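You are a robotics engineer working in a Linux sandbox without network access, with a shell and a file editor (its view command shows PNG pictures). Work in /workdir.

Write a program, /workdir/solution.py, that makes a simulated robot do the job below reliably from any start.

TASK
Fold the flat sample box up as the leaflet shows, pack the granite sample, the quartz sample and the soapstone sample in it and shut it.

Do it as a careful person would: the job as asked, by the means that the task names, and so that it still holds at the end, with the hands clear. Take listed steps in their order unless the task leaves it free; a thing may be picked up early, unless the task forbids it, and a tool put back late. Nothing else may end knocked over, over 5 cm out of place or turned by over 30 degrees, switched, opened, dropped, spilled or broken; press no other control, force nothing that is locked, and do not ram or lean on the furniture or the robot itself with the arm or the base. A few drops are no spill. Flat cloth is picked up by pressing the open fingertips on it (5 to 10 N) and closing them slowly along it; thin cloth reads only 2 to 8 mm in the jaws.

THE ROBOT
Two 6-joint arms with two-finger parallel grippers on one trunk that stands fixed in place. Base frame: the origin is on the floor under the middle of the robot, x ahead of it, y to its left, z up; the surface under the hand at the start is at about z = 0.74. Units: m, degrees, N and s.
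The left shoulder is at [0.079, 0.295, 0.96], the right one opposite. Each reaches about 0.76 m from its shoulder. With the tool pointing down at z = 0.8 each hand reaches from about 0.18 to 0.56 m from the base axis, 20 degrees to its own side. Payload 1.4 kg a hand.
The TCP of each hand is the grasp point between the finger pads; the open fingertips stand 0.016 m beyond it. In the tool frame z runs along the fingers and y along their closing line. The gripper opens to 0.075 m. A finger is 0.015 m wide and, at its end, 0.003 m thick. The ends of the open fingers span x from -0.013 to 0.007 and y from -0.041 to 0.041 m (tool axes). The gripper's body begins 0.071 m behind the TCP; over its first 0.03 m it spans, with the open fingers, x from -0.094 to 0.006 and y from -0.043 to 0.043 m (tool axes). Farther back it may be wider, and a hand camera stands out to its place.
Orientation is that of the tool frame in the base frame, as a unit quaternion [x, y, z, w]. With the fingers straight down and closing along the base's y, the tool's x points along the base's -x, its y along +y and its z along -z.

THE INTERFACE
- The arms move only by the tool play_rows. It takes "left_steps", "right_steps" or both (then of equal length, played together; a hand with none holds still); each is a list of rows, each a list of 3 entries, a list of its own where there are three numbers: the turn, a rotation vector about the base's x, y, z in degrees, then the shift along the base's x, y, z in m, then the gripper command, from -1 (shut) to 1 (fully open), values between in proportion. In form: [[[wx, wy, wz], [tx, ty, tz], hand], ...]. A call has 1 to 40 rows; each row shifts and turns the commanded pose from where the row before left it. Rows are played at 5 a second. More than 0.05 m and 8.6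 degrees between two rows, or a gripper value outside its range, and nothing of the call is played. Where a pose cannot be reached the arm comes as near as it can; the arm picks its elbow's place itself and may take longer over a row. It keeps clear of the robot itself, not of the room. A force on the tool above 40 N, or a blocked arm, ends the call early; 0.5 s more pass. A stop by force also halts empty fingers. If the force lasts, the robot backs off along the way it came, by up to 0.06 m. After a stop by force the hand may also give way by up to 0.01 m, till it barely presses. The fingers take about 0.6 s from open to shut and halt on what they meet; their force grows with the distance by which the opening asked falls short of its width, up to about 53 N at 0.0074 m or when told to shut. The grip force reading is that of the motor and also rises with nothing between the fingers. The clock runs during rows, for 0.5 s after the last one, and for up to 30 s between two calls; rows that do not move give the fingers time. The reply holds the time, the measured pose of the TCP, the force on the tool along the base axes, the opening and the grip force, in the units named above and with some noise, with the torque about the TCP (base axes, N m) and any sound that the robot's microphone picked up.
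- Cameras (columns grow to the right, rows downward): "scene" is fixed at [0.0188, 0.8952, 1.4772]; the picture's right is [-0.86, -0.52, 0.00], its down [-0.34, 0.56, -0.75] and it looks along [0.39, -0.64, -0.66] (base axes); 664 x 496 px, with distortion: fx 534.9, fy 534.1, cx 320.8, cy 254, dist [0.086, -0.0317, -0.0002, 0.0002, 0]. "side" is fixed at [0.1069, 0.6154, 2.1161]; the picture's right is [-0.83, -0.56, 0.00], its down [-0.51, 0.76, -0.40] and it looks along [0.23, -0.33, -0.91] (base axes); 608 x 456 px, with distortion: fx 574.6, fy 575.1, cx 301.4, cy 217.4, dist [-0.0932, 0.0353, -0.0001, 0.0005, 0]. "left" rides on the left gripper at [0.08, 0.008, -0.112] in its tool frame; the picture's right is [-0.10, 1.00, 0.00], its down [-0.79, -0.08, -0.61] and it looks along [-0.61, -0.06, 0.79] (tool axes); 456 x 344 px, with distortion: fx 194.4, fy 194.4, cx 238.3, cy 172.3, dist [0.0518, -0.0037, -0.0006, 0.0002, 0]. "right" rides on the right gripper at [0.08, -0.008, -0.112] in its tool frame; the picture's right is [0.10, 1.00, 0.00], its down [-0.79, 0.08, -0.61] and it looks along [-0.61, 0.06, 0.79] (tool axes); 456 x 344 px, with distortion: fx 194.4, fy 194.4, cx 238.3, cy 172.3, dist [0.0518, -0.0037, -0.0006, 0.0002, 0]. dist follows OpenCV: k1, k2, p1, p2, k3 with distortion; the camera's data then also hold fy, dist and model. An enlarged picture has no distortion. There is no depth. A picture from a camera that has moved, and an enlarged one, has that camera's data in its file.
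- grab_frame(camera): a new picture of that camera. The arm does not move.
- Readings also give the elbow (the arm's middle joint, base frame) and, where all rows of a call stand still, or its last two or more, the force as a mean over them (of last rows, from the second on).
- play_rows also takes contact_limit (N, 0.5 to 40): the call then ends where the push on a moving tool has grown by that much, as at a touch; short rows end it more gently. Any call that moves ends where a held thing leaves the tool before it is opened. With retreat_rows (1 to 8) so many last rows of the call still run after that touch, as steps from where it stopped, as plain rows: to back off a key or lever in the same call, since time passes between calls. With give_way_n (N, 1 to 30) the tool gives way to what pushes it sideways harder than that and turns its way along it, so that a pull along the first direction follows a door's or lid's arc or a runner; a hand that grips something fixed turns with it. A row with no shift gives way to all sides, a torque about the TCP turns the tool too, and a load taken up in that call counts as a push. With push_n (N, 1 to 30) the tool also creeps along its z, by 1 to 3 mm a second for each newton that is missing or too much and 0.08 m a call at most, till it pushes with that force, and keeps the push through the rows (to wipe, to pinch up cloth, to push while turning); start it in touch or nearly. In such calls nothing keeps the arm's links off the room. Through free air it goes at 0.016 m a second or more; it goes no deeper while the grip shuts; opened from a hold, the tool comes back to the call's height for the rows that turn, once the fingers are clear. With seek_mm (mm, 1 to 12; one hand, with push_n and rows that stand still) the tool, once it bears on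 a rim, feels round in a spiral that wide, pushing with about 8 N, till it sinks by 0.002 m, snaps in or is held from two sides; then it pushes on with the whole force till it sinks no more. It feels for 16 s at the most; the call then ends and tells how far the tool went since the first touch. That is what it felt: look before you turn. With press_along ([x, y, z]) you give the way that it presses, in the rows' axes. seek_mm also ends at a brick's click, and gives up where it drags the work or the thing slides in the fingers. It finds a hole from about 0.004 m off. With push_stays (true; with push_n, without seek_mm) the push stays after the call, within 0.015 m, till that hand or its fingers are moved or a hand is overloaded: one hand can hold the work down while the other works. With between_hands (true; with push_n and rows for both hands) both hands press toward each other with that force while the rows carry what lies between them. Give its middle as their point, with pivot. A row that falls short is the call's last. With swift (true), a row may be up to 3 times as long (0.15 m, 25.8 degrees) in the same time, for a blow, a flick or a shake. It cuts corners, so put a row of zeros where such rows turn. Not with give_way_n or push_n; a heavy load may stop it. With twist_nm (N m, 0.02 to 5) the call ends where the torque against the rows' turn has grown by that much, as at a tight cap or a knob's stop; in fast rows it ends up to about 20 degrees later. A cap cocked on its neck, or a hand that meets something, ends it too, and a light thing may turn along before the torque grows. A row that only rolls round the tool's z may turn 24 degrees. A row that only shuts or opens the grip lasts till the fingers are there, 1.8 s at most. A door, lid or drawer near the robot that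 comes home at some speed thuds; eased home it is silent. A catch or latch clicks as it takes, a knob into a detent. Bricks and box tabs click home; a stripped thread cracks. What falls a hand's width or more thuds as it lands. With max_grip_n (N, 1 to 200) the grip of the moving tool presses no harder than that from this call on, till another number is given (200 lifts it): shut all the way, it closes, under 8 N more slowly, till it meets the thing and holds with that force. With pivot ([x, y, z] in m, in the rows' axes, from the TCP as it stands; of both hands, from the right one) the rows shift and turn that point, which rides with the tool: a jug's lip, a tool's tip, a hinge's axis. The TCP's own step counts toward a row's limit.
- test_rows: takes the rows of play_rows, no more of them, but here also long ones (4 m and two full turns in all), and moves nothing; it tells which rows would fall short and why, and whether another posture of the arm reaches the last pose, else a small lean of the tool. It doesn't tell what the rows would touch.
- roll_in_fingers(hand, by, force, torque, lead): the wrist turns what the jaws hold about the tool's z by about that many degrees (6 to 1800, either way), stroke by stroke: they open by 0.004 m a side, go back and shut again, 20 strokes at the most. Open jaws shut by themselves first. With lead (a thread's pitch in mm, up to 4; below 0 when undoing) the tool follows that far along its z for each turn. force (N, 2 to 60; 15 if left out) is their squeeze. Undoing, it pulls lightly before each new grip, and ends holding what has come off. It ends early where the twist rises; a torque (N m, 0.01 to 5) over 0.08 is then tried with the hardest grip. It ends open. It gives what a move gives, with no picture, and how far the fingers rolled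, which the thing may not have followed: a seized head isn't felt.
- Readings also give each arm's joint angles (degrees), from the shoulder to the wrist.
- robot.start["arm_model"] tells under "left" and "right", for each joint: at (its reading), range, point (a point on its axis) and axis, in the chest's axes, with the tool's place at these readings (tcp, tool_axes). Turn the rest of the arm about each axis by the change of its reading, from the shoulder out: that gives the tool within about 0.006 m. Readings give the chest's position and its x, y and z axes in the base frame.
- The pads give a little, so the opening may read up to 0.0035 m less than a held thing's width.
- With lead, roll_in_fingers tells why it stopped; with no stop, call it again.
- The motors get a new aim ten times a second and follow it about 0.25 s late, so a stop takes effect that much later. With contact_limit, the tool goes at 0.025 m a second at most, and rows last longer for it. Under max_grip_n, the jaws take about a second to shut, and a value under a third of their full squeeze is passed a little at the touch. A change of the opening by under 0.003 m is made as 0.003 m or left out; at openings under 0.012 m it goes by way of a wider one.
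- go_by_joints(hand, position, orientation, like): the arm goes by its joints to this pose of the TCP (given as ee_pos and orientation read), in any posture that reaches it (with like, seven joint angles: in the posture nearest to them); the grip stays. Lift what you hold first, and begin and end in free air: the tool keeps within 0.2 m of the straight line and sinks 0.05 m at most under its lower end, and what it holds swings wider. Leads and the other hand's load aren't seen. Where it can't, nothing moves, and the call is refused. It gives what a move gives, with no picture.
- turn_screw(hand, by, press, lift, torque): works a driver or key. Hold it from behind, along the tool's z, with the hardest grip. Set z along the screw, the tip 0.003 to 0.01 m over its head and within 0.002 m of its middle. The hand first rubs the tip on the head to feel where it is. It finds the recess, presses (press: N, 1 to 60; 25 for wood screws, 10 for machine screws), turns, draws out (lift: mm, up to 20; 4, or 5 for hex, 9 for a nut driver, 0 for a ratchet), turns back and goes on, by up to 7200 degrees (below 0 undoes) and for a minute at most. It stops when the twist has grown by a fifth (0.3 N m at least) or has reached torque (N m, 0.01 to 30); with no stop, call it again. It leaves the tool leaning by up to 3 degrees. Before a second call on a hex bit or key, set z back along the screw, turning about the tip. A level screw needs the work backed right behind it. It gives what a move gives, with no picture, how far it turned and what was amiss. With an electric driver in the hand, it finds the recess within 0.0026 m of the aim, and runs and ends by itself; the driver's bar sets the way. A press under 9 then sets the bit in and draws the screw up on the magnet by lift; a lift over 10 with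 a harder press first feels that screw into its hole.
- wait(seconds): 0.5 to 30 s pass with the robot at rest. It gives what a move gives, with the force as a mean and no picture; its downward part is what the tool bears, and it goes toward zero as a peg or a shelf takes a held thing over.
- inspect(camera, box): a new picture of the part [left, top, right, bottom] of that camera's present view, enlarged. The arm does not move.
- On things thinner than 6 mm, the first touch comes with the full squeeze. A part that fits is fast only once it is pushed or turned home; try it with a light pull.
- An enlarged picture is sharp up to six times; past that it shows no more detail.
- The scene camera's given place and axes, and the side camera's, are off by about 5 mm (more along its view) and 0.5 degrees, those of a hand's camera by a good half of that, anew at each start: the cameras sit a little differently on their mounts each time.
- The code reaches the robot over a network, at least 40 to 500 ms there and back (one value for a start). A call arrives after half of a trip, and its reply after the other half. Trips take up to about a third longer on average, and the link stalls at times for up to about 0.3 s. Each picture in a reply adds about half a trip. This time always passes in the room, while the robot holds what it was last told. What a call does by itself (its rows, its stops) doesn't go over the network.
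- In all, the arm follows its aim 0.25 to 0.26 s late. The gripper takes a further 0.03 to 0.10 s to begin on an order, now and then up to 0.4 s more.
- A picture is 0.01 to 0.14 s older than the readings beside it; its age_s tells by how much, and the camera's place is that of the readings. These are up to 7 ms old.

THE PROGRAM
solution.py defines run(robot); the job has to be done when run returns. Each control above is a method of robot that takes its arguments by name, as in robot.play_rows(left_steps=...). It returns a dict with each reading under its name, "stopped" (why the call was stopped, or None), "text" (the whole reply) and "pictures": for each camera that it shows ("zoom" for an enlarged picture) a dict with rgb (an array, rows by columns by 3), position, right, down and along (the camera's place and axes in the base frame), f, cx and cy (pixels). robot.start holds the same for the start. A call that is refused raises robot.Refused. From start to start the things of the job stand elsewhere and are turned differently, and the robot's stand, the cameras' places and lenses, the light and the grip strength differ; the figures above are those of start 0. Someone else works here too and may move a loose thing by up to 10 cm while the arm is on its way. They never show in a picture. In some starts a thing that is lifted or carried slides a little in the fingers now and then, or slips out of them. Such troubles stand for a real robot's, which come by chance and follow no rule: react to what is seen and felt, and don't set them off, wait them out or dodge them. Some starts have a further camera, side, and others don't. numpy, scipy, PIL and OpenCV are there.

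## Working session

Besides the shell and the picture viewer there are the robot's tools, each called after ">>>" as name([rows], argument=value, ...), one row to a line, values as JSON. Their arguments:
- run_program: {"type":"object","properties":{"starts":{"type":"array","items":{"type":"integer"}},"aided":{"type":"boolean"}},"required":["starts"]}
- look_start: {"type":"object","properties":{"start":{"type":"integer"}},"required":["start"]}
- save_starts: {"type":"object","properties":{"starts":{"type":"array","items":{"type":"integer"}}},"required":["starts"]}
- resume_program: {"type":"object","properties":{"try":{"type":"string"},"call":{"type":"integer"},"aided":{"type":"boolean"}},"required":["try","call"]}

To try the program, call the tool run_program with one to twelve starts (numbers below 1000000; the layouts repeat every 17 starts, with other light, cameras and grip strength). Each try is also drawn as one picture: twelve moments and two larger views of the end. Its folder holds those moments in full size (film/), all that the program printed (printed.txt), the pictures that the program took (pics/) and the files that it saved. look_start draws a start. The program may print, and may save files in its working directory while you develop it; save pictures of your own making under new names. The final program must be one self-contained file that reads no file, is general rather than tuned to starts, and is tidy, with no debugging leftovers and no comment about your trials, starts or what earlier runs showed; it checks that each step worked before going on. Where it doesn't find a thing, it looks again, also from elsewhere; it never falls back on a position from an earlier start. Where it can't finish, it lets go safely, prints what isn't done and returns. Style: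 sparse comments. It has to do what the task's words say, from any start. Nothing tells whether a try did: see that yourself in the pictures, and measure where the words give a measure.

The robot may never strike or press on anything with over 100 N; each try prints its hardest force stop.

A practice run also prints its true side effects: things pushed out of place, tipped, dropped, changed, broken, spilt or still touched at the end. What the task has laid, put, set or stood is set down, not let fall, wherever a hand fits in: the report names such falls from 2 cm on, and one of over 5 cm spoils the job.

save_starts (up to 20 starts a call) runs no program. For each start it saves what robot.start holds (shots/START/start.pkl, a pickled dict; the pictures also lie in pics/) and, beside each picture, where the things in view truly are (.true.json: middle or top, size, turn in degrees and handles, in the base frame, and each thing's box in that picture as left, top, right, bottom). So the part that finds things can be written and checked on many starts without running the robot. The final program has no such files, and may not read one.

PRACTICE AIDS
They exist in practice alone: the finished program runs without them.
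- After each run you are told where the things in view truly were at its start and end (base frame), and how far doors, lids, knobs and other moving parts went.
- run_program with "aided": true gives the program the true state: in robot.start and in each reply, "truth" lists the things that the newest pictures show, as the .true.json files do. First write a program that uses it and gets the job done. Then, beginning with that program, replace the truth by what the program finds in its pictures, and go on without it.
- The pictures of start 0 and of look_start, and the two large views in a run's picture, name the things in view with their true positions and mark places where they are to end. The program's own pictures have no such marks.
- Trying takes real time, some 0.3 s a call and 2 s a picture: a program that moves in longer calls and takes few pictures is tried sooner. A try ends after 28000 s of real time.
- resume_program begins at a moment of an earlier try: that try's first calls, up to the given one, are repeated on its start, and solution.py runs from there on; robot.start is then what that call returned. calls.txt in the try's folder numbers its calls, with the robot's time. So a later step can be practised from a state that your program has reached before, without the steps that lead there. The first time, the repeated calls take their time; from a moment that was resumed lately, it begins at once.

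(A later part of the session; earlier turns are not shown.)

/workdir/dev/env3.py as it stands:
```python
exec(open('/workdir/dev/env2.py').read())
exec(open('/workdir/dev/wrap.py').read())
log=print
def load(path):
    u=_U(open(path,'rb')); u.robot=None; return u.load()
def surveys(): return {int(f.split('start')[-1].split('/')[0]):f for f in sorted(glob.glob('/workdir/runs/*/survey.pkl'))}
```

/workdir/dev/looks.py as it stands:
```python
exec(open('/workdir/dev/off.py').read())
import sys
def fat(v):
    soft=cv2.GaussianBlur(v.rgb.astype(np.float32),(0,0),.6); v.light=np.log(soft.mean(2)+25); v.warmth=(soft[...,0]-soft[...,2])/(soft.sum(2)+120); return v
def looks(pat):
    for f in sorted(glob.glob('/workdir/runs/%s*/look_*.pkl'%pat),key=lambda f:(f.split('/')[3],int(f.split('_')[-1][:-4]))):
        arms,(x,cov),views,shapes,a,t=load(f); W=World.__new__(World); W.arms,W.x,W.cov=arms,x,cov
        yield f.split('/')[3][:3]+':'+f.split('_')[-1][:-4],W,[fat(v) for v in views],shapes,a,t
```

```bash
cd /workdir && ./lg 084_start10 190 | head -120
```

```text
#### 084_start10
locate ['0.73', '0.18']
  stone granite 0.75 err [2 -7] -0 true [275 -137 24] 0
  stone quartz 0.66 err [-3 -0] 1 true [283 -59 24] 0
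  stone soapstone 0.59 err [2 4] 1 true [291 19 24] 0
== checkpoint 0 find the blank (75s) call 21 t 25.0 | 
crease left left (0, 0, 1) 1.00
  bend left 0->36 #32 tip [-104 2 17] gap 61.2 sq 10 F [-8 -2 22] 37
  bend left 14->73 #43 tip [-97 6 22] gap 50.0 sq 0 F [-10 -3 22] 74
  bend left 36->147 #53 tip [-77 2 12] gap 15.2 sq 7 F [-4 1 23] 142
crease right left (0, 0, -1) 1.00
  bend right 0->36 #68 tip [104 1 18] gap 53.6 sq 0 F [6 -1 19] 12
  bend right 11->70 #79 tip [92 4 23] gap 50.8 sq 4 F [6 2 20] 67
  bend right 28->89 #87 tip [93 0 21] gap 47.8 sq 0 F [7 2 21] 88
  bend right 40->146 #99 tip [78 3 13] gap 14.8 sq 6 F [6 -0 22] 142
== checkpoint 1 raise the side walls (273s) call 103 t 209.8 | left=80 lfe=-3 lbe=-3 right=81
bench [0.383 0.318 -176.000] 0.65 cost 0.00 
drag left ('left', 0, 0, -1) 19 19 [0.059 -0.127 88.536]
ears {'left front ear': 0, 'left back ear': 24, 'right front ear': 0, 'right back ear': 24} 0.76
  ear 154 #128 tip [-87 -51 17] gap 19.6 sq 0 F [3 -1 0] 154 87 80
  released #130 tip [-81 -90 17] gap 40.8 sq 0 F [3 2 1] 87 80 80
  ear 154 #140 tip [-92 57 22] gap 20.0 sq 0 F [2 2 0] 155 81 80
  released #142 tip [-84 91 17] gap 41.0 sq 0 F [4 -2 0] 99 78 80
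  ear 154 #152 tip [79 -35 20] gap 20.4 sq 0 F [-4 -3 -2] 168 79 76
  released #154 tip [86 -92 18] gap 41.6 sq 0 F [3 3 1] 96 79 75
  ear 154 #166 tip [92 55 20] gap 19.8 sq 1 F [-2 2 -1] 157 79 83
  released #168 tip [84 98 17] gap 41.6 sq 0 F [-0 -0 0] 92 79 78
== checkpoint 2 fold the ears in (509s) call 175 t 376.2 | inner=1 left=79 lfe=87 lbe=88 right=78 rfe=96 rbe=89
front (10, -1) ('right', 0.064, 43, 1) 0.84
   #182 play_rows STOP stopped in row 23 (right hand): the arm was blocked (hand on something outside) {}
   #183 play_rows STOP stopped in row 23 (right hand): the arm was blocked (hand on something outside) {}
  propped #183 tip [71 60 7] gap 54.8 sq 2 F [2 3 4] 79 92
   #189 play_rows STOP stopped in row 26 (right hand): the arm was blocked (hand on something outside) {}
TROUBLE the left hand met too much resistance
   at #189 inner=1 left=79 lfe=87 lbe=88 right=92 rfe=96 rbe=89
   relax #197 right [2.1 -3.0 0.4 0.2 0.6 1.5]
locate ['0.76']
  stone granite 0.69 err [2 -2] -0 true [95 413 24] 0
  stone quartz 0.74 err [-3 -1] 1 true [18 420 24] 0
  stone soapstone 0.65 err [6 -0] 0 true [-60 427 24] 0
front (10, -1) ('right', 0.064, 43, 1) 0.86
   relax #220 right [-0.2 -0.4 1.2 -2.7 -1.0 0.1]
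   #226 play_rows STOP stopped in row 23 (right hand): the arm was blocked (hand on something outside) {}
   #227 play_rows STOP stopped in row 22 (right hand): the arm was blocked (hand on something outside) {}
  propped #227 tip [70 60 7] gap 54.8 sq 0 F [1 2 2] 79 91
   #236 play_rows STOP stopped in row 26 (right hand): the arm was blocked (hand on something outside) {}
TROUBLE the left hand met too much resistance
   at #236 inner=1 left=79 lfe=87 lbe=88 right=91 rfe=96 rbe=89
   relax #244 right [1.7 -2.8 -0.1 0.5 0.8 1.2]
locate ['0.76']
  look #265 rileleleleleleririscsi 0.77 [-1 -4 -0]   OFF right=-7
  stone granite 0.75 err [1 -6] 0 true [98 412 24] 0
  stone quartz 0.72 err [-3 -2] 1 true [21 419 24] 0
  stone soapstone 0.69 err [1 2] 1 true [-57 426 24] 0
front (10, -1) ('right', 0.064, 43, 1) 0.84
   settle #269 prop_wall [-3.2 -2.7 -6.8]
   #273 play_rows STOP stopped in row 23 (right hand): the arm was blocked (hand on something outside) {}
   #274 play_rows STOP stopped in row 23 (right hand): the arm was blocked (hand on something outside) {}
  propped #274 tip [69 57 7] gap 55.8 sq 2 F [1 2 4] 79 91
   #283 play_rows STOP stopped in row 26 (right hand): the arm was blocked (hand on something outside) {}
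TROUBLE the left hand met too much resistance
   at #283 inner=1 left=79 lfe=87 lbe=87 right=91 rfe=95 rbe=89
   relax #291 right [2.1 -3.1 0.1 0.2 1.0 1.5]
locate ['0.76']
  stone granite 0.72 err [1 -4] -0 true [106 410 24] 0
  stone quartz 0.72 err [-3 -2] 1 true [28 418 24] 0
  stone soapstone 0.67 err [1 1] 0 true [-50 426 24] 0
front (10, -1) ('right', 0.064, 43, 1) 0.86
   #319 play_rows STOP stopped in row 23 (right hand): the arm was blocked (hand on something outside) {}
   #320 play_rows STOP stopped in row 23 (right hand): the arm was blocked (hand on something outside) {}
  propped #320 tip [69 58 7] gap 55.2 sq 1 F [0 -1 2] 79 92
   #329 play_rows STOP stopped in row 26 (right hand): the arm was blocked (hand on something outside) {}
TROUBLE the left hand met too much resistance
   at #329 inner=1 left=79 lfe=87 lbe=87 right=91 rfe=95 rbe=89
   relax #337 right [2.1 -2.9 -0.1 0.6 0.8 1.8]
locate ['0.76']
  stone granite 0.71 err [2 -2] -0 true [110 409 24] 0
  stone quartz 0.74 err [-3 -2] 1 true [32 417 24] 0
  stone soapstone 0.67 err [2 1] 0 true [-46 426 24] 0
front (10, -1) ('right', 0.074, 43, 1) 0.86
   settle #362 prop_wall [-3.9 2.1 -5.4]
   #366 play_rows STOP stopped in row 23 (right hand): the arm was blocked (hand on something outside) {}
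   #367 play_rows STOP stopped in row 22 (right hand): the arm was blocked (hand on something outside) {}
  propped #367 tip [69 69 7] gap 55.2 sq 1 F [-0 1 4] 79 92
   #376 play_rows STOP stopped in row 25 (right hand): the arm was blocked (hand on something outside) {}
TROUBLE the left hand met too much resistance
   at #376 inner=1 left=79 lfe=87 lbe=87 right=91 rfe=95 rbe=89
   relax #384 right [2.5 -2.8 -0.1 0.4 0.9 2.0]
locate ['0.75']
  look #405 rileleleleleleririscsi 0.77 [-1 -3 0]   OFF right=-6
  stone granite 0.75 err [1 -3] -0 true [114 409 24] 0
  stone quartz 0.72 err [-2 -2] 1 true [36 418 24] 0
  stone soapstone 0.68 err [1 2] 1 true [-42 426 24] 0
front (10, -1) ('right', 0.074, 43, 1) 0.85
   relax #407 right [-0.2 -1.1 2.2 -3.5 -1.2 0.2]
   settle #409 prop_wall [-2.8 4.4 -9.1]
   #413 play_rows STOP stopped in row 23 (right hand): the arm was blocked (hand on something outside) {}
   #414 play_rows STOP stopped in row 24 (right hand): the arm was blocked (hand on something outside) {}
  propped #414 tip [70 70 8] gap 55.4 sq 2 F [1 1 4] 79 92
   #423 play_rows STOP stopped in row 25 (right hand): the arm was blocked (hand on something outside) {}
TROUBLE the left hand met too much resistance
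   at #423 inner=1 left=79 lfe=87 lbe=87 right=92 rfe=95 rbe=89
   relax #431 right [2.6 -2.7 -0.4 0.7 0.9 1.8]
GAVE UP the left hand met too much resistance
end inner=1 left=79 lfe=87 lbe=87 right=81 rfe=95 rbe=89
```

```bash
cd /workdir && ./lg 084_start6 170 | grep -v '  stone' | head -130
```

```text
#### 084_start6
locate ['0.74', '0.17']
== checkpoint 0 find the blank (104s) call 21 t 27.4 | 
crease left left (0, -16, 1) 0.68
   settle #26 bend [-5.9 1.2 -3.6]
  bend left 0->27 #34 tip [-96 7 15] gap 40.2 sq 0 F [-3 0 20] 3
  bend left 3->39 #49 tip [-104 7 21] gap 58.6 sq 9 F [-7 -1 22] 36
  bend left 13->71 #60 tip [-95 7 26] gap 51.3 sq 0 F [-9 -2 23] 71
  bend left 31->92 #70 tip [-87 5 23] gap 44.8 sq 0 F [-8 -3 23] 93
  look #73 lesc 0.79 [-6 1 -0] 43/46 sc 79 86 [44] 
  bend left 43->147 #82 tip [-71 8 17] gap 19.2 sq 3 F [-3 2 22] 139
  look #85 lesc 0.76 [-6 -0 -0] 77/80 sc 62 69 [84] 
bench [0.383 0.318 -176.000] 0.65 cost 0.00 
drag left ('left', 0, 0, -1) 23 23 [0.089 -0.162 110.632]
crease right left (0, 0, 1) 0.79
   settle #102 bend [-5.7 -1.2 -2.2]
   #107 play_rows STOP stopped in row 1 (left hand): the arm was blocked (hand on something outside) {}
  bend right 0->9 #108 tip [110 -1 7] gap 55.9 sq 14 F [9 -3 30] 11
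   settle #114 bend [-7.8 -0.2 -1.9]
   #118 play_rows   {'left hand out of reach, approached as far as the arm can': "row 7 (row 7: the arm would meet the robot's body; short by 0.006 m and 1.0 degrees)"}
  bend right 3->39 #123 tip [104 -0 17] gap 61.3 sq 10 F [9 1 26] 36
   settle #129 bend [-7.7 0.5 -2.4]
  bend right 15->74 #134 tip [99 1 23] gap 50.5 sq 0 F [10 -1 16] 63
   settle #140 bend [-6.3 0.3 -2.9]
  bend right 27->87 #143 tip [93 1 21] gap 47.0 sq 0 F [9 -1 17] 80
  look #146 lesc 0.63 [-6 -3 0] 33/39 sc 60 69 [28] OFF right=-6
  bend right 33->94 #153 tip [90 1 20] gap 43.7 sq 0 F [7 -1 17] 93
   #165 play_rows STOP stopped in row 7 (left hand): the held thing left the tool {}
  bend right 42->122 #165 tip [92 0 19] gap 15.9 sq 1 F [-0 -1 3] 104
   settle #171 bend [14.3 2.3 -7.5]
  bend right 73->148 #178 tip [59 -3 15] gap 27.8 sq 3 F [5 -1 18] 144
== checkpoint 1 raise the side walls (514s) call 182 t 391.3 | left=78 right=84 rfe=-5 rbe=-5
ears {'left front ear': 0, 'left back ear': 12, 'right front ear': 0, 'right back ear': 12} 0.86
   relax #183 left [0.6 -1.8 -2.0 3.4 4.1 -0.3]
   relax #188 left [0.6 0.3 -1.9 2.3 1.5 0.4]
  ear 154 #197 tip [-88 -50 20] gap 17.8 sq 0 F [2 -1 0] 157 89 84
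  released #199 tip [-83 -87 18] gap 41.6 sq 0 F [5 2 1] 90 79 84
  ear 154 #211 tip [-91 56 19] gap 20.5 sq 0 F [4 1 1] 152 85 84
  released #213 tip [-85 90 16] gap 41.0 sq 0 F [4 -2 0] 91 78 84
   settle #220 fold_ear [-1.7 -0.9 -6.8]
  ear 154 #226 tip [80 -89 19] gap 19.7 sq 0 F [3 -16 2] 17 78 100
  released #228 tip [91 -91 18] gap 40.8 sq 0 F [2 2 -1] 13 78 90
  look #231 lesc 0.65 [-6 -4 -0] 93/13 sc 8 15 [16] OFF rfe=80
  look #233 le 0.48 [-9 -5 1] -4/-5 sc 8 9 [-4] OFF rfe=80
   settle #235 fold_ear [-4.4 0.9 -6.3]
  ear 154 #241 tip [85 35 21] gap 19.7 sq 0 F [-3 1 -1] 10 78 89
  released #243 tip [90 91 19] gap 40.8 sq 0 F [2 0 1] 15 78 95
  look #246 lesc 0.60 [-7 -5 -0] 2/11 sc 2 18 [12] OFF rfe=81
   settle #248 fold_ear [-2.8 1.0 -6.3]
  ear 162 #252 tip [90 49 20] gap 14.9 sq 1 F [-3 1 -1] 162 78 85
  released #254 tip [83 93 17] gap 41.3 sq 0 F [-3 -0 -1] 92 78 81
== checkpoint 2 fold the ears in (732s) call 261 t 564.0 | inner=1 left=78 lfe=89 lbe=86 right=81 rfe=12 rbe=92
bench [0.383 0.318 -176.000] 0.65 cost 0.00 
drag left ('right', 0, 0, 1) 5 5 [0.073 -0.004 -11.415]
front (10, -1) ('right', 0.064, 43, 1) 0.85
  look #274 ri 0.34 [-6 -2 0]   OFF rfe=81
   #279 play_rows STOP stopped in row 23 (right hand): the arm was blocked (hand on something outside) {}
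   #280 play_rows STOP stopped in row 23 (right hand): the arm was blocked (hand on something outside) {}
  propped #280 tip [69 61 6] gap 54.5 sq 0 F [0 2 3] 78 92
   #289 play_rows STOP stopped in row 26 (right hand): the arm was blocked (hand on something outside) {}
TROUBLE the left hand met too much resistance
   at #289 inner=1 left=78 lfe=89 lbe=86 right=92 rfe=12 rbe=92
   relax #297 right [2.2 -2.5 -0.6 0.8 1.2 1.7]
locate ['0.70']
front (10, -1) ('right', 0.064, 43, 1) 0.88
   relax #320 right [-0.3 -0.5 1.0 -2.7 -1.4 -0.0]
  propped #326 tip [65 57 22] gap 56.2 sq 6 F [4 6 24] 78 92
  lifted #339 tip [6 -83 82] gap 55.1 sq 0 F [-3 -4 -2] 1 1 1
  look #342 lesc 0.68 [-5 -4 -0] 6/1 -5/1 -4/1 sc 62 62 [0 0 0] OFF top=-6 rfe=84
  lifted #354 tip [9 -82 83] gap 55.1 sq 0 F [-4 -4 -1] 1 1 1
  lifted #370 tip [-4 -134 76] gap 55.6 sq 4 F [-2 -11 -0] -1 11 13
TROUBLE the front wall does not come up
   at #373 left=78 lfe=89 lbe=86 right=92 rfe=12 rbe=92
locate ['0.74']
front (10, -1) ('right', 0.074, 43, 1) 0.86
   settle #404 prop_wall [-7.6 2.3 -3.4]
   #408 play_rows STOP stopped in row 23 (right hand): the arm was blocked (hand on something outside) {}
   #409 play_rows STOP stopped in row 23 (right hand): the arm was blocked (hand on something outside) {}
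  propped #409 tip [74 71 6] gap 54.3 sq 0 F [2 3 3] 78 89
   #417 play_rows STOP stopped in row 26 (right hand): the arm was blocked (hand on something outside) {}
TROUBLE the left hand met too much resistance
   at #417 left=78 lfe=89 lbe=86 right=88 rfe=12 rbe=92
   relax #425 right [2.6 -3.0 0.2 0.3 1.1 1.8]
locate ['0.74']
front (10, -1) ('right', 0.074, 43, 1) 0.81
   relax #447 right [-0.0 -1.1 2.4 -2.7 -1.0 -0.3]
   settle #449 prop_wall [-2.1 2.9 -8.7]
   #453 play_rows STOP stopped in row 24 (right hand): the arm was blocked (hand on something outside) {}
   #454 play_rows STOP stopped in row 23 (right hand): the arm was blocked (hand on something outside) {}
  propped #454 tip [72 70 7] gap 55.1 sq 0 F [1 2 2] 78 92
   #463 play_rows STOP stopped in row 26 (right hand): the arm was blocked (hand on something outside) {}
TROUBLE the left hand met too much resistance
   at #463 left=78 lfe=89 lbe=86 right=92 rfe=12 rbe=92
   relax #471 right [2.0 -2.6 -0.2 0.7 1.1 1.3]
locate ['0.72']
front (10, -1) ('right', 0.074, 43, 1) 0.77
  propped #501 tip [67 65 24] gap 54.8 sq 0 F [4 5 23] 78 91
  lifted #516 tip [-4 -137 77] gap 55.6 sq 4 F [-2 -13 1] 1 7 8
  look #519 lesc 0.69 [-5 -4 0] 6/-0 -5/0 -4/0 sc 64 64 [0 0 0] OFF front=6 top=-6 rfe=84
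  lifted #532 tip [-3 -136 76] gap 55.6 sq 4 F [-2 -11 1] 1 6 7
  look #535 lesc 0.68 [-5 -4 -0] 6/0 -5/0 -4/1 sc 63 63 [0 0 0] OFF top=-6 rfe=84
  lifted #548 tip [-4 -136 79] gap 55.6 sq 4 F [-3 -11 0] 1 6 7
  look #551 lesc 0.69 [-5 -4 -0] 5/0 -5/0 -4/1 sc 61 63 [0 0 0] OFF top=-6 rfe=84
TROUBLE the front wall does not come up
   at #551 left=78 lfe=88 lbe=86 right=90 rfe=12 rbe=92
locate ['0.76']
front (10, -1) ('right', 0.074, 43, 1) 0.71
   relax #580 right [-0.2 -1.4 2.5 -2.3 -0.8 -0.0]
   settle #582 prop_wall [-2.4 5.4 -9.2]
  propped #587 tip [64 67 24] gap 55.1 sq 0 F [4 6 24] 78 92
  lifted #602 tip [-2 -130 77] gap 55.4 sq 3 F [-2 -11 1] 1 6 6
  look #605 lesc 0.64 [-6 -5 0] 10/1 -6/1 -5/1 sc 64 54 [0 8 8] OFF front=9 top=-8 inner=-7 rfe=84
  lifted #618 tip [-2 -120 78] gap 55.1 sq 2 F [-2 -7 1] 1 4 5
  look #621 lesc 0.36 [-2 -7 -1] 17/1 -6/1 -5/1 sc 58 51 [10 0 0] OFF front=16 top=-7 inner=-7 back=-6 rfe=84
  squeezed #659 tip [-8 -81 19] gap 0.0 sq 42 F [3 1 -2] 0 1 1
TROUBLE the inner wall does not come down
   at #659 top=1 inner=1 back=4 left=78 lfe=88 lbe=86 right=92 rfe=12 rbe=92
GAVE UP the inner wall does not come down
end top=1 inner=1 back=4 left=78 lfe=88 lbe=86 right=84 rfe=12 rbe=92
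```

```bash
cd /workdir && ./lg 084_start8 170 | grep -v '  stone' | head -130
```

```text
#### 084_start8
locate ['0.72', '0.18']
== checkpoint 0 find the blank (101s) call 21 t 28.9 | 
crease left left (0, 0, 1) 1.00
  bend left 0->36 #35 tip [-102 1 16] gap 61.6 sq 9 F [-6 -2 21] 37
  bend left 13->72 #43 tip [-96 -1 21] gap 49.9 sq 2 F [-8 -3 22] 74
  bend left 32->93 #53 tip [-86 2 19] gap 46.6 sq 0 F [-7 -1 22] 92
  bend left 43->147 #65 tip [-72 2 12] gap 18.9 sq 5 F [-6 0 22] 142
crease right left (0, 0, -1) 1.00
  bend right 0->36 #83 tip [107 2 18] gap 60.7 sq 10 F [8 2 20] 35
  bend right 11->70 #91 tip [97 -0 22] gap 51.0 sq 4 F [9 2 20] 74
  bend right 37->147 #101 tip [75 -1 12] gap 16.3 sq 7 F [5 0 23] 144
== checkpoint 1 raise the side walls (322s) call 105 t 234.4 | left=80 lfe=-4 lbe=-4 right=82 rfe=-7 rbe=-7
bench [0.383 0.318 -180.000] 0.65 cost 0.00 
drag left ('left', 0, 0, -1) 20 20 [0.039 -0.131 95.409]
ears {'left front ear': 0, 'left back ear': 12, 'right front ear': 0, 'right back ear': 12} 0.88
  ear 154 #130 tip [-87 -49 18] gap 20.5 sq 0 F [1 -1 0] 155 86 81
  released #132 tip [-83 -87 19] gap 41.6 sq 0 F [4 2 0] 89 77 81
  ear 154 #145 tip [-89 56 19] gap 18.7 sq 1 F [4 -0 2] 155 85 81
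  released #147 tip [-81 91 18] gap 41.6 sq 0 F [6 -3 1] 90 78 81
  ear 154 #157 tip [77 -38 21] gap 19.8 sq 0 F [-4 -2 -2] 163 78 80
  released #159 tip [87 -90 20] gap 40.7 sq 0 F [2 2 0] 94 78 76
  look #165 le 0.39 [-8 -2 -0] -9/-7 sc 8 8 [-8] 
  ear 154 #170 tip [83 41 19] gap 20.0 sq 0 F [-3 1 -0] 158 78 83
  released #172 tip [85 93 19] gap 41.1 sq 0 F [3 -3 2] 90 78 78
== checkpoint 2 fold the ears in (567s) call 179 t 423.0 | inner=1 left=78 lfe=89 lbe=88 right=78 rfe=94 rbe=90
front (10, -1) ('right', 0.052, 38, 1) 0.90
   #186 play_rows STOP stopped in row 26 (right hand): the arm was blocked (hand on something outside) {}
  propped #187 tip [74 41 11] gap 55.2 sq 3 F [3 3 25] 78 92
   #199 play_rows STOP stopped in row 3 (right hand): the arm was blocked (hand on something outside) {}
TROUBLE the left hand met too much resistance
   at #199 inner=1 left=78 lfe=89 lbe=88 right=92 rfe=94 rbe=90
   relax #207 right [1.3 0.1 -2.9 1.8 2.3 1.3]
locate ['0.70']
front (10, -1) ('right', 0.064, 38, 1) 0.90
   settle #232 prop_wall [-7.2 -4.9 -4.8]
   #236 play_rows STOP stopped in row 26 (right hand): the arm was blocked (hand on something outside) {}
  propped #237 tip [76 53 14] gap 54.6 sq 0 F [0 -0 25] 78 92
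  lifted #251 tip [0 -108 80] gap 55.0 sq 1 F [-3 -6 1] 45 10 9
   #272 play_rows STOP stopped in row 2 (right hand): the arm was blocked (hand on something outside) {}
TROUBLE the left hand met too much resistance
   at #272 front=86 top=6 inner=5 left=78 lfe=89 lbe=88 right=92 rfe=94 rbe=72
   relax #278 right [1.7 0.1 -3.9 2.2 2.3 1.8]
locate ['0.63']
front (10, -1) ('right', 0.064, 32, 1) 0.90
  propped #308 tip [73 53 17] gap 56.1 sq 8 F [0 -3 23] 78 92
   #341 play_rows STOP stopped in row 2 (left hand): the held thing left the tool {}
   #342 play_rows STOP stopped in row 23 (left hand): the held thing left the tool {}
   #343 play_rows STOP stopped in row 2 (left hand): the held thing left the tool {}
  squeezed #345 tip [-1 -78 14] gap 8.8 sq 51 F [4 3 4] 90 70 110
  drawn #348 tip [-4 -80 5] gap 9.0 sq 14 F [-1 -2 23] 90 73 107
  look #353 lesc 0.53 [-2 1 0] 47/52 66/42 70/64 sc 13 91 [40 72 72] OFF top=24 inner=7
  look #359 le 0.40 [-3 2 0]   OFF top=23 inner=8 right=12
TROUBLE the front wall does not stay locked
   at #359 front=52 top=42 inner=64 left=81 lfe=87 lbe=88 right=82 rfe=90 rbe=72
locate ['0.72']
front (10, -1) ('right', 0.052, 32, 1) 0.90
  propped #393 tip [73 41 16] gap 56.1 sq 7 F [3 2 22] 81 92
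  squeezed #415 tip [-1 -71 42] gap 23.5 sq 46 F [6 1 21] 91 -8 122
TROUBLE the inner wall does not come down
   at #415 front=91 top=-8 inner=122 left=92 lfe=112 lbe=88 right=92 rfe=90 rbe=72
locate ['0.64']
  look #444 rileleleleleleririscsi 0.67 [-2 3 -0]   OFF top=32 inner=-28 right=-6
bench [0.383 0.318 -180.000] 0.65 cost 0.00 
drag left ('left', 0, 0, 1) 3 3 [0.009 -0.037 -3.214]
  look #446 le 0.34 [0 2 0]   OFF top=31 inner=-28 right=-6
front (10, -1) ('right', 0.064, 38, 1) 0.90
   #462 play_rows STOP stopped in row 25 (right hand): the arm was blocked (hand on something outside) {}
  propped #463 tip [76 53 14] gap 57.2 sq 12 F [2 4 25] 81 92
   #472 play_rows STOP stopped in row 2 (right hand): the arm was blocked (hand on something outside) {}
TROUBLE the left hand met too much resistance
   at #472 front=62 top=20 inner=88 left=81 lfe=89 lbe=88 right=92 rfe=89 rbe=72
   relax #480 right [2.5 -1.3 -2.5 1.7 2.5 1.7]
locate ['0.69']
front (10, -1) ('right', 0.064, 38, 1) 0.90
   settle #505 prop_wall [-4.9 3.5 -6.0]
  propped #510 tip [74 52 20] gap 54.6 sq 0 F [1 1 22] 81 89
  squeezed #537 tip [4 -68 34] gap 30.6 sq 51 F [4 1 18] 91 -1 121
TROUBLE the inner wall does not come down
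   at #537 front=91 inner=121 left=92 lfe=107 lbe=88 right=90 rfe=103 rbe=72
   #538 play_rows STOP stopped in row 7 (left hand): the force on the tool changed by as much as was asked; the commanded pose now lies on the row's line, as far along as
   #543 play_rows STOP stopped in row 7 (left hand): the held thing left the tool {}
   let go: the left hand was stopped on its way
GAVE UP the inner wall does not come down
end front=44 top=13 inner=72 back=5 flap=1 left=81 lfe=78 lbe=87 right=82 rfe=81 rbe=72
```

```bash
cd /workdir && for s in 2 5 7 9; do ./lg 084_start$s 150 | grep -v '  stone\|relax\|bend \|  ear 154\|released' | sed -n '1,200p' | awk '/checkpoint 2/{f=1} /checkpoint 3/{print; f=0} f||/####|TROUBLE/' ; done; ./lg 079_start1 150 | awk '/checkpoint 2/{f=1} /checkpoint 3/{print; f=0} f'; ./lg 079_start3 150 | awk '/checkpoint 2/{f=1} /checkpoint 3/{print; f=0} f'
```

```text
#### 084_start2
== checkpoint 2 fold the ears in (597s) call 227 t 431.6 | top=1 inner=1 left=81 lfe=89 lbe=86 right=82 rfe=96 rbe=86
bench [0.359 0.366 -180.000] 0.65 cost 0.34 
drag left ('left', 0, 0, 1) 2 2 [0.029 -0.004 -2.239]
bench [0.359 0.366 -180.000] 0.65 cost 0.34 
drag left ('left', 0, 0, 1) 2 2 [0.002 -0.003 0.280]
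front (15, -1) ('right', 0.074, 43, 1) 0.72
  propped #256 tip [70 66 24] gap 56.2 sq 5 F [4 4 23] 81 92
   settle #261 lift_front [3.9 3.0 3.7]
  lifted #271 tip [1 -108 77] gap 55.4 sq 1 F [-1 -5 -1] 41 10 9
   settle #276 roll_front [5.7 2.7 3.2]
   #305 play_rows STOP stopped in row 3 (left hand): the held thing left the tool {}
   #306 play_rows STOP stopped in row 21 (left hand): the held thing left the tool {}
   #307 play_rows STOP stopped in row 12 (left hand): the held thing left the tool {}
   #308 play_rows STOP stopped in row 12 (left hand): the held thing left the tool {}
   #309 play_rows STOP stopped in row 5 (left hand): the held thing left the tool {}
  squeezed #310 tip [-6 -73 18] gap 9.1 sq 57 F [1 0 0] 90 70 109
  drawn #313 tip [-9 -79 8] gap 9.1 sq 15 F [-1 1 22] 90 79 101
   #329 play_rows   {'heard': 'click, click'}
   #329 SOUND heard: click, click
   landed [0.8 2.3 -2.0]
     seen [-0.3 1.0 -1.9]
  seated #331 tip [-0 -70 47] gap 39.8 sq 0 F [-1 -1 33] 91 93 86
== checkpoint 3 fold the front wall (834s) call 335 t 607.3 | front=89 top=94 inner=85 left=90 lfe=90 lbe=86 right=90 rfe=90 rbe=83
#### 084_start5
== checkpoint 2 fold the ears in (542s) call 199 t 390.0 | top=1 inner=1 left=77 lfe=89 lbe=87 right=79 rfe=96 rbe=88
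bench [0.371 0.366 -180.000] 0.65 cost 0.45 
drag left ('left', 0, 0, 1) 2 2 [0.022 0.002 -1.778]
bench [0.371 0.366 -180.000] 0.65 cost 0.45 
drag left ('left', 0, 0, 1) 2 2 [0.001 -0.004 0.194]
bench [0.371 0.366 -180.000] 0.65 cost 0.45 
drag left ('left', 0, 0, 1) 2 2 [-0.002 -0.003 0.237]
bench [0.371 0.366 -180.000] 0.65 cost 0.45 
drag left ('left', 0, 0, 1) 2 2 [-0.004 -0.003 0.404]
bench [0.371 0.366 -180.000] 0.65 cost 0.45 
drag left ('left', 0, 0, 1) 2 2 [-0.003 -0.002 0.508]
bench [0.368 0.364 -179.804] 0.65 cost 0.28 stay
front (15, -1) ('right', 0.074, 43, 1) 0.78
  propped #258 tip [70 64 22] gap 55.1 sq 0 F [3 5 24] 77 90
  lifted #273 tip [-2 -108 78] gap 55.0 sq 1 F [-4 -7 -1] 30 10 8
  lifted #289 tip [5 -97 78] gap 54.9 sq 1 F [-2 -5 -1] 30 8 7
  lifted #305 tip [2 -101 79] gap 54.9 sq 1 F [-1 -7 -1] 42 8 7
  squeezed #346 tip [-3 -77 17] gap 17.0 sq 39 F [3 0 7] 88 85 79
  squeezed #353 tip [-0 -80 8] gap 8.6 sq 47 F [3 1 6] 90 71 110
   #356 play_rows   {'heard': 'click, click'}
   #356 SOUND heard: click, click
  drawn #356 tip [-4 -82 7] gap 9.2 sq 15 F [1 -2 27] 90 80 100
   landed [3.1 1.0 -1.7]
     seen [1.9 -0.8 -1.7]
  seated #374 tip [-2 -69 46] gap 40.0 sq 0 F [-3 -2 34] 91 94 85
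== checkpoint 3 fold the front wall (876s) call 378 t 647.1 | front=89 top=94 inner=85 left=90 lfe=90 lbe=86 right=90 rfe=90 rbe=88
#### 084_start7
== checkpoint 2 fold the ears in (581s) call 186 t 415.3 | inner=1 left=81 lfe=88 lbe=89 right=78 rfe=96 rbe=89
front (10, -1) ('right', 0.074, 38, 1) 0.88
   settle #189 prop_wall [-0.3 3.1 6.9]
  propped #194 tip [72 62 21] gap 57.8 sq 13 F [3 2 23] 81 92
  lifted #209 tip [-1 -107 78] gap 55.0 sq 2 F [-2 -6 0] 36 10 9
   settle #214 roll_front [0.6 4.2 4.3]
   #243 play_rows STOP stopped in row 2 (left hand): the held thing left the tool {}
   #246 play_rows STOP stopped in row 2 (left hand): the held thing left the tool {}
   #247 play_rows STOP stopped in row 10 (left hand): the held thing left the tool {}
  squeezed #250 tip [-5 -76 18] gap 9.7 sq 56 F [2 -1 7] 90 70 107
   settle #253 lock_front [3.3 -1.4 7.1]
  squeezed #258 tip [-4 -79 10] gap 8.5 sq 56 F [2 4 15] 90 70 110
   #260 play_rows   {'heard': 'click, click'}
   #260 SOUND heard: click, click
  drawn #261 tip [-3 -81 0] gap 9.0 sq 15 F [-1 0 28] 90 81 100
   landed [2.3 -1.2 -0.4]
     seen [0.9 -2.7 -0.3]
   landed [2.0 3.0 -0.9]
     seen [1.5 2.5 -0.9]
  seated #285 tip [-2 -74 45] gap 40.0 sq 0 F [-2 -2 36] 91 94 85
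== checkpoint 3 fold the front wall (839s) call 289 t 599.0 | front=89 top=94 inner=85 left=90 lfe=90 lbe=88 right=90 rfe=90 rbe=87
TROUBLE the lid does not stay shut
#### 084_start9
== checkpoint 2 fold the ears in (588s) call 211 t 427.4 | inner=1 left=80 lfe=87 lbe=86 right=77 rfe=93 rbe=91
front (15, -1) ('right', 0.074, 38, 1) 0.85
  propped #219 tip [75 64 22] gap 54.7 sq 0 F [0 -2 23] 80 90
  lifted #234 tip [-2 -117 77] gap 55.0 sq 1 F [-3 -6 0] 24 11 9
   settle #240 lift_front [3.0 3.8 3.9]
  lifted #250 tip [-0 -100 79] gap 55.0 sq 1 F [-4 -7 -0] 26 8 7
  lifted #264 tip [1 -100 79] gap 55.0 sq 1 F [-3 -6 -1] 28 8 7
TROUBLE the front wall does not come up
   at #267 front=10 top=1 inner=1 left=80 lfe=87 lbe=86 right=91 rfe=92 rbe=90
locate ['0.71']
front (15, -1) ('right', 0.074, 38, 1) 0.85
   settle #298 prop_wall [-0.3 -7.8 -4.0]
  propped #303 tip [71 65 21] gap 58.6 sq 14 F [3 1 24] 80 92
  lifted #318 tip [1 -100 78] gap 55.0 sq 1 F [-3 -6 -2] 46 8 7
  look #321 lesc 0.39 [2 -2 -1] 29/20 1/1 1/1 sc 67 61 [30 0 0] OFF front=9
   #351 play_rows STOP stopped in row 2 (left hand): the held thing left the tool {}
   #352 play_rows STOP stopped in row 26 (left hand): the held thing left the tool {}
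   #353 play_rows STOP stopped in row 23 (left hand): the held thing left the tool {}
   #354 play_rows STOP stopped in row 18 (left hand): the held thing left the tool {}
   #355 play_rows STOP stopped in row 12 (left hand): the held thing left the tool {}
  squeezed #358 tip [-2 -79 13] gap 9.0 sq 46 F [3 1 0] 90 70 110
  drawn #361 tip [-3 -82 8] gap 9.0 sq 14 F [-1 -1 22] 90 74 106
   #377 play_rows   {'heard': 'click, click'}
   #377 SOUND heard: click, click
   landed [2.3 2.5 -3.4]
  look #378 le 0.48 [-0 11 -0]   OFF front=10
     seen [1.2 -0.2 -3.3]
  seated #379 tip [-2 -71 48] gap 39.7 sq 0 F [-6 -2 34] 91 92 86
== checkpoint 3 fold the front wall (987s) call 383 t 730.1 | front=89 top=93 inner=86 left=90 lfe=90 lbe=86 right=90 rfe=90 rbe=89
== checkpoint 2 fold the ears in (474s) call 202 t 434.8 | left=78 lfe=90 lbe=89 right=79 rfe=96 rbe=90
drag left ('right', 0, 0, 1) 2 2 [0.015 -0.001 -1.842]
   relax #203 left [1.4 -0.2 0.9 -0.9 0.9 -0.0]
  look #204 le 0.43 [-7 -1 2]   OFF rfe=-9
  look #212 lescsi 0.59 [-1 -2 0]   OFF rfe=-9
front (10, -1) ('right', 0.05, 38, 1) 0.90
   relax #213 left [-0.5 1.5 -1.5 0.8 0.4 0.7]
   relax #214 right [0.2 1.5 -1.6 -0.3 -0.5 -0.4]
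  look #215 ri 0.52 [-2 -0 -0]   OFF rfe=-9
  propped #221 tip [68 40 21] gap 55.4 sq 6 F [2 4 23] 78 92
   relax #222 left [0.5 1.8 -1.1 0.8 0.4 -0.2]
  look #223 le 0.73 [-1 -3 0]   OFF rfe=-9
  look #225 le 0.73 [-0 -3 0]   OFF rfe=-9
  lifted #236 tip [1 -105 79] gap 55.4 sq 1 F [-4 -6 -1] 48 10 8
  look #239 lesc 0.66 [-1 -2 0] 20/20 -1/1 -1/1 sc 86 86 [20 0 0] OFF rfe=-9
   #271 play_rows STOP stopped in row 2 (left hand): the held thing left the tool {}
   #272 play_rows STOP stopped in row 20 (left hand): the held thing left the tool {}
   #273 play_rows STOP stopped in row 8 (left hand): the held thing left the tool {}
  squeezed #277 tip [3 -76 18] gap 9.2 sq 56 F [2 -1 8] 90 70 108
   #280 play_rows   {'heard': 'click, click'}
   #280 SOUND heard: click, click
  drawn #280 tip [-1 -79 8] gap 9.2 sq 15 F [-0 -1 24] 90 81 100
  look #285 lesc 0.49 [-2 -1 1] 92/89 88/80 92/99 sc 104 101 [90 90 90] OFF top=8 inner=-7
   relax #290 left [-0.6 0.8 -0.8 0.3 0.4 0.3]
  look #291 le 0.51 [-3 -2 0]   OFF top=7 inner=-8
   landed [0.5 -0.2 -2.2]
  seated #294 tip [0 -71 47] gap 39.9 sq 0 F [-2 -1 36] 90 95 84
  look #298 lesc 0.54 [-2 -2 0] 90/89 88/95 91/84 sc 113 113 [90 90 90] OFF top=-7 inner=7
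== checkpoint 3 fold the front wall (695s) call 298 t 621.1 | front=89 top=95 inner=84 left=90 lfe=90 lbe=88 right=90 rfe=90 rbe=90
== checkpoint 2 fold the ears in (448s) call 203 t 381.9 | top=1 inner=1 left=82 lfe=89 lbe=87 right=81 rfe=96 rbe=88
drag left ('left', 0, 0, 1) 2 2 [0.015 -0.007 -2.729]
front (10, -1) ('right', 0.06, 43, 1) 0.48
   relax #214 left [-0.5 -0.5 0.1 0.5 -0.5 -0.7]
   relax #215 right [0.2 1.5 -2.0 0.5 -0.2 -0.4]
  propped #222 tip [68 51 24] gap 54.5 sq 0 F [2 2 23] 86 89
   relax #223 left [0.0 0.9 -1.1 0.3 -0.7 -0.8]
  lifted #237 tip [-1 -105 80] gap 55.4 sq 1 F [-2 -5 -0] 47 10 9
  look #240 lesc 0.65 [-2 -4 0] 20/19 -1/1 -1/1 sc 63 63 [20 0 0] 
   #270 play_rows STOP stopped in row 2 (left hand): the held thing left the tool {}
   #271 play_rows STOP stopped in row 15 (left hand): the held thing left the tool {}
  squeezed #276 tip [1 -74 16] gap 15.1 sq 52 F [4 2 6] 88 80 87
  squeezed #284 tip [0 -78 8] gap 8.4 sq 59 F [-2 1 0] 90 70 110
   #287 play_rows   {'heard': 'click, click'}
   #287 SOUND heard: click, click
  drawn #287 tip [-5 -80 6] gap 9.2 sq 10 F [-0 -2 21] 90 81 100
  look #292 lesc 0.45 [-2 -3 0] 93/89 87/81 92/98 sc 118 112 [90 90 90] OFF top=6 inner=-6 lfe=-6
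   relax #296 right [1.5 -1.4 -0.1 0.0 1.2 1.3]
  look #298 le 0.55 [-3 -1 -0]   OFF top=5 inner=-8 lfe=-6 rbe=8
   landed [3.2 2.0 -1.1]
  seated #304 tip [-4 -75 45] gap 40.0 sq 0 F [-3 -3 34] 91 94 85
  look #308 lesc 0.50 [-3 -3 -0] 90/89 87/94 91/85 sc 154 154 [90 90 90] OFF top=-6 inner=6 rbe=8
== checkpoint 3 fold the front wall (625s) call 308 t 537.1 | front=89 top=94 inner=85 left=90 lfe=90 lbe=87 right=90 rfe=90 rbe=81
```

```bash
cd /workdir && ls runs/084_start10 | head -30; sed -n 178,190p runs/084_start10/calls.txt | cut -c1-300; ls dev; cat dev/off.py dev/show.py
```

```text
calls.txt
ck_103.pkl
ck_175.pkl
ck_21.pkl
film
film.png
log.txt
look_102.pkl
look_120.pkl
look_133.pkl
look_135.pkl
look_145.pkl
look_147.pkl
look_157.pkl
look_160.pkl
look_171.pkl
look_35.pkl
look_46.pkl
look_56.pkl
look_71.pkl
look_82.pkl
look_90.pkl
pics
printed.txt
solution.py
178 384.8 s play_rows
179 385.9 s play_rows
180 386.9 s play_rows
181 387.8 s play_rows
182 393.7 s play_rows
183 400.1 s play_rows
184 402.7 s play_rows
185 402.9 s grab_frame
186 404.5 s play_rows
187 404.7 s grab_frame
188 406.1 s play_rows
189 412.5 s play_rows
190 413.9 s play_rows
cal.pkl
crease.py
curl.py
ed.py
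env.py
env2.py
env3.py
fold.py
front.py
front2.py
har.py
lib0.py
lib1.py
lib2.py
lib3.py
lib4.py
looks.py
off.py
pack0.py
sheet.py
show.py
shut.py
study.py
study2.py
tools.py
wrap.py
exec(open('/workdir/dev/env3.py').read())
def trace(*a): pass
def state(*a): pass
class Fake:
    def __init__(s,i): s.start=start(i); s.Refused=Exception
class NoRoom:
    def distance(s,P,tall=False): return np.full(P.shape[:-1],1.)
def mk(x,y,yaw,ang={}):
    s=np.zeros(5+len(NAMES)); s[:3]=x,y,TABLE; s[5]=np.radians(yaw); return Box(s).folded(ang)
WALLS={'left':84,'right':84}; EARED={**WALLS,**{n:88 for n in EARS}}
TRAY={n:90 for n in NAMES if 'ear' in n or n in('left','right','front','top','inner')}
READY={**TRAY,'left wing':92,'right wing':92,'flap':55}
def rateall(B,x,y,yaw):
    m=lambda a: mk(x,y,yaw,a); r=[B.plan_crease(m({}),n)[0] for n in SIDE]
    r+=[B.plan_ears(m(WALLS),EARS)[0],B.plan_front(m(EARED))[0]]
    r+=[B.plan_crease(m(TRAY),n)[0] for n in('left wing','right wing')]+[B.plan_crease(m({**READY,'flap':0}),'flap')[0]]
    r+=[B.plan_swing(m(READY))[0],B.plan_sweep(m(READY))[0]]
    b=m({**READY,'back':90,'lid':70}); r+=[B.rate('left',[horn_way(b,42),horn_way(b,-5)],[b,m(TRAY)])]
    return np.array(r)
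def log_stones(*a): pass
def log_stone(*a): pass
def job_of(i):
    B0,V,T=load('/tmp/sv%d.pkl'%i); B=Job(Fake(i)); B.world=B0.world; B.room=B0.room; B.hands=B0.hands; return B,V,T
def relax_log(*a): pass
def job(i):
    f=sorted(glob.glob('/workdir/runs/0[5-9]?_start%d/ck_21.pkl'%i)+glob.glob('/workdir/runs/1??_start%d/ck_21.pkl'%i))
    if f:
        B=load(f[-1])[0]; B.robot=Fake(i); return B
    return job_of(i)[0]
def settle_log(*a): pass
exec(open('/workdir/dev/looks.py').read())
def overlay(v,box,scale=2):
    im=cv2.resize(v.rgb,None,fx=scale,fy=scale,interpolation=cv2.INTER_CUBIC).copy()
    m=cv2.resize(v.blind,None,fx=scale,fy=scale,interpolation=cv2.INTER_NEAREST)>0; im[m]=(im[m]*.6+np.array([0,0,90])).astype(np.uint8)
    e=Edges(v,box); off,found=e.search(2.5*e.sigma)
    for uv,h,f in zip(e.uv,e.half,found):
        cv2.line(im,tuple(((uv-h+.5)*scale*16).astype(int)),tuple(((uv+h+.5)*scale*16).astype(int)),(0,255,0) if f else (255,0,0),1,cv2.LINE_AA,4)
    return im
def sheet(ims,w=700,path='/tmp/a.png',cols=2):
    ims=[cv2.resize(i,(w,w*3//4),interpolation=cv2.INTER_AREA) for i in ims]
    while len(ims)%cols: ims.append(ims[0]*0)
    cv2.imwrite(path,np.vstack([np.hstack(ims[i:i+cols]) for i in range(0,len(ims),cols)])[...,::-1])
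def truebox_of(W,a,t):
    b=W.box.folded(a); return b.placed(np.array(t['centre']),t['yaw']) if t else b
if __name__=='__main__' and len(sys.argv)>2:
    ims=[]
    for tag,W,views,shapes,a,t in looks(sys.argv[1]):
        if tag.split(':')[1] in sys.argv[2:]:
            for v in views: v.p,v.R=W.camera(v,W.x)
            ims+=[overlay(v,W.box) for v in views[:2]]
            tr=W.trial(views,shapes); W.x,W.cov=tr[1:]
            for v in views: v.p,v.R=W.camera(v,W.x)
            ims+=[overlay(v,W.box) for v in views[:2]]; print(tag,tr[0],short(W.box.angle),'|',short(a))
    sheet(ims)
```

```bash
cd /workdir && ls runs/084_start5/pics | grep -v json | tr '\n' ' ' | cut -c1-2500; cat dev/sheet.py; head -40 runs/084_start5/calls.txt | tail -8
```

```text
000_left.png 000_right.png 000_scene.png 000_side.png 002_right.png 004_left.png 007_left.png 009_left.png 012_left.png 014_left.png 016_left.png 019_right.png 021_right.png 024_zoom.png 025_zoom.png 028_left.png 030_left.png 046_left.png 047_zoom.png 049_left.png 058_left.png 059_zoom.png 062_left.png 071_left.png 072_zoom.png 074_left.png 087_left.png 088_zoom.png 091_left.png 093_left.png 107_left.png 108_zoom.png 110_left.png 120_left.png 121_zoom.png 123_left.png 133_left.png 134_zoom.png 136_left.png 147_left.png 148_zoom.png 152_left.png 159_left.png 160_zoom.png 161_zoom.png 165_right.png 170_left.png 183_left.png 184_zoom.png 186_left.png 199_left.png 200_zoom.png 203_left.png 213_left.png 214_zoom.png 217_left.png 228_left.png 229_zoom.png 236_left.png 242_left.png 243_zoom.png 244_zoom.png 246_left.png 253_left.png 254_zoom.png 255_zoom.png 257_left.png 263_left.png 264_zoom.png 265_zoom.png 268_left.png 274_left.png 275_zoom.png 276_zoom.png 278_left.png 284_left.png 285_zoom.png 286_zoom.png 290_right.png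 298_left.png 301_left.png 314_left.png 315_zoom.png 317_left.png 331_left.png 332_zoom.png 334_left.png 348_left.png 349_zoom.png 403_left.png 404_zoom.png 411_left.png 417_left.png 421_left.png 422_zoom.png 424_left.png 438_left.png 439_left.png 440_zoom.png 442_left.png 458_left.png 459_left.png 460_zoom.png 463_right.png 479_right.png 482_left.png 498_left.png 499_left.png 500_zoom.png 502_left.png 504_left.png 514_left.png 515_zoom.png 517_left.png 530_left.png 531_zoom.png 533_left.png 545_left.png 546_zoom.png 549_left.png 551_left.png 563_left.png 564_zoom.png 566_left.png 575_left.png 576_zoom.png 578_left.png 589_left.png 590_zoom.png 593_left.png 595_left.png 605_left.png 606_zoom.png 608_left.png 620_left.png 621_zoom.png 623_left.png 631_left.png 632_zoom.png 635_left.png 643_left.png 644_zoom.png 647_left.png 663_left.png 664_zoom.png 665_zoom.png 667_left.png 671_left.png 678_left.png 685_left.png 688_right.png 719_left.png 720_zoom.png 721_zoom.png 
import sys,glob
from PIL import Image,ImageDraw
run=sorted(glob.glob('/workdir/runs/*'))[-1] if sys.argv[1]=='last' else glob.glob('/workdir/runs/'+sys.argv[1]+'*')[0]
pat=sys.argv[2] if len(sys.argv)>2 else 'pics/*zoom*.png'
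fs=sorted(glob.glob(run+'/'+pat))
if len(sys.argv)>3: fs=eval('fs['+sys.argv[3]+']')
w=int(sys.argv[4]) if len(sys.argv)>4 else 500; h=w*3//4
n=min(len(fs),max(1,(1600 if w<600 else 1400)//w))
M=Image.new('RGB',(w*n,h*((len(fs)+n-1)//n)))
for i,f in enumerate(fs):
    im=Image.open(f).convert('RGB'); im.thumbnail((w,h)); ImageDraw.Draw(im).text((3,3),f.split('/')[-1],fill=(255,0,0)); M.paste(im,((i%n)*w,(i//n)*h))
M.save('/tmp/a.png'); print(run,len(fs))
33 73.5 s play_rows
34 75.9 s play_rows
35 78.3 s play_rows
36 80.7 s play_rows
37 80.8 s grab_frame
38 81.1 s inspect
39 83.3 s play_rows
40 83.5 s grab_frame
```

```bash
cd /workdir && python3 - <<'E'
from PIL import Image
fs=['runs/084_start5/pics/315_zoom.png','runs/084_start5/pics/314_left.png','runs/084_start5/pics/332_zoom.png','runs/084_start5/pics/290_right.png']
M=Image.new('RGB',(1400,1050))
for i,f in enumerate(fs):
    im=Image.open(f).convert('RGB'); print(im.size); im=im.resize((700,int(700*im.size[1]/im.size[0]))); M.paste(im,((i%2)*700,(i//2)*525))
M.save('/tmp/a.png')
E
```

```text
(664, 498)
(456, 344)
(664, 498)
(456, 344)
```

View /tmp/a.png

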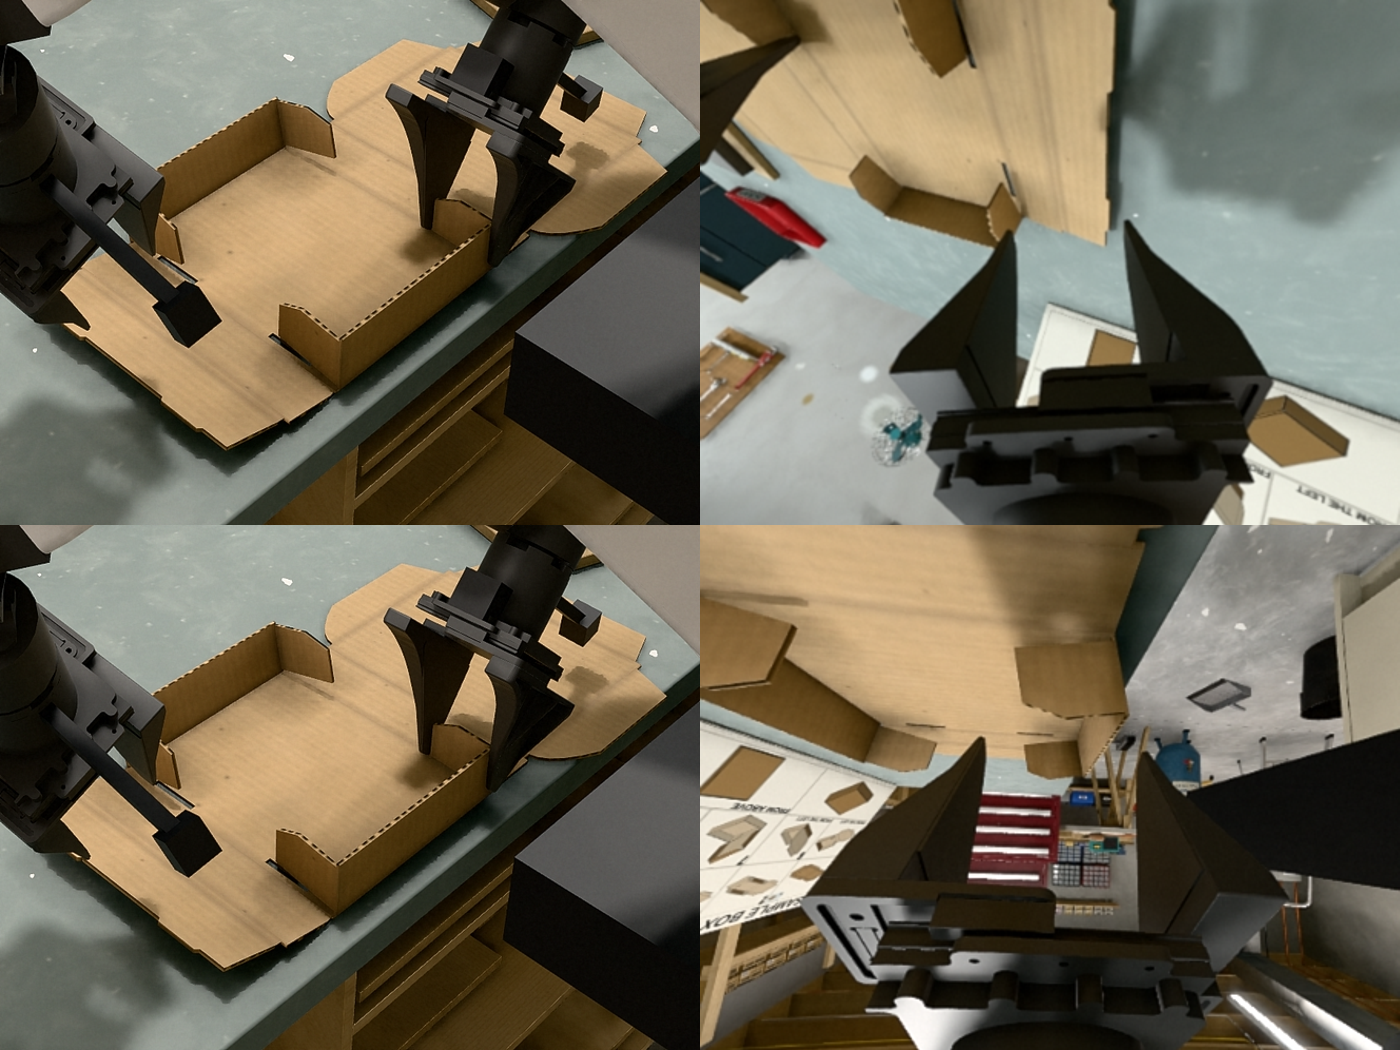

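```bash
cd /workdir && python3 - <<'E'
from PIL import Image
im=Image.open('runs/084_start5/pics/315_zoom.png').convert('RGB').crop((340,120,560,290)).resize((1320,1020),Image.BICUBIC)
import numpy as np
a=(np.array(im)/255.)**.6*255
Image.fromarray(a.astype('uint8')).save('/tmp/a.png')
E
```

```text
(no output)
```

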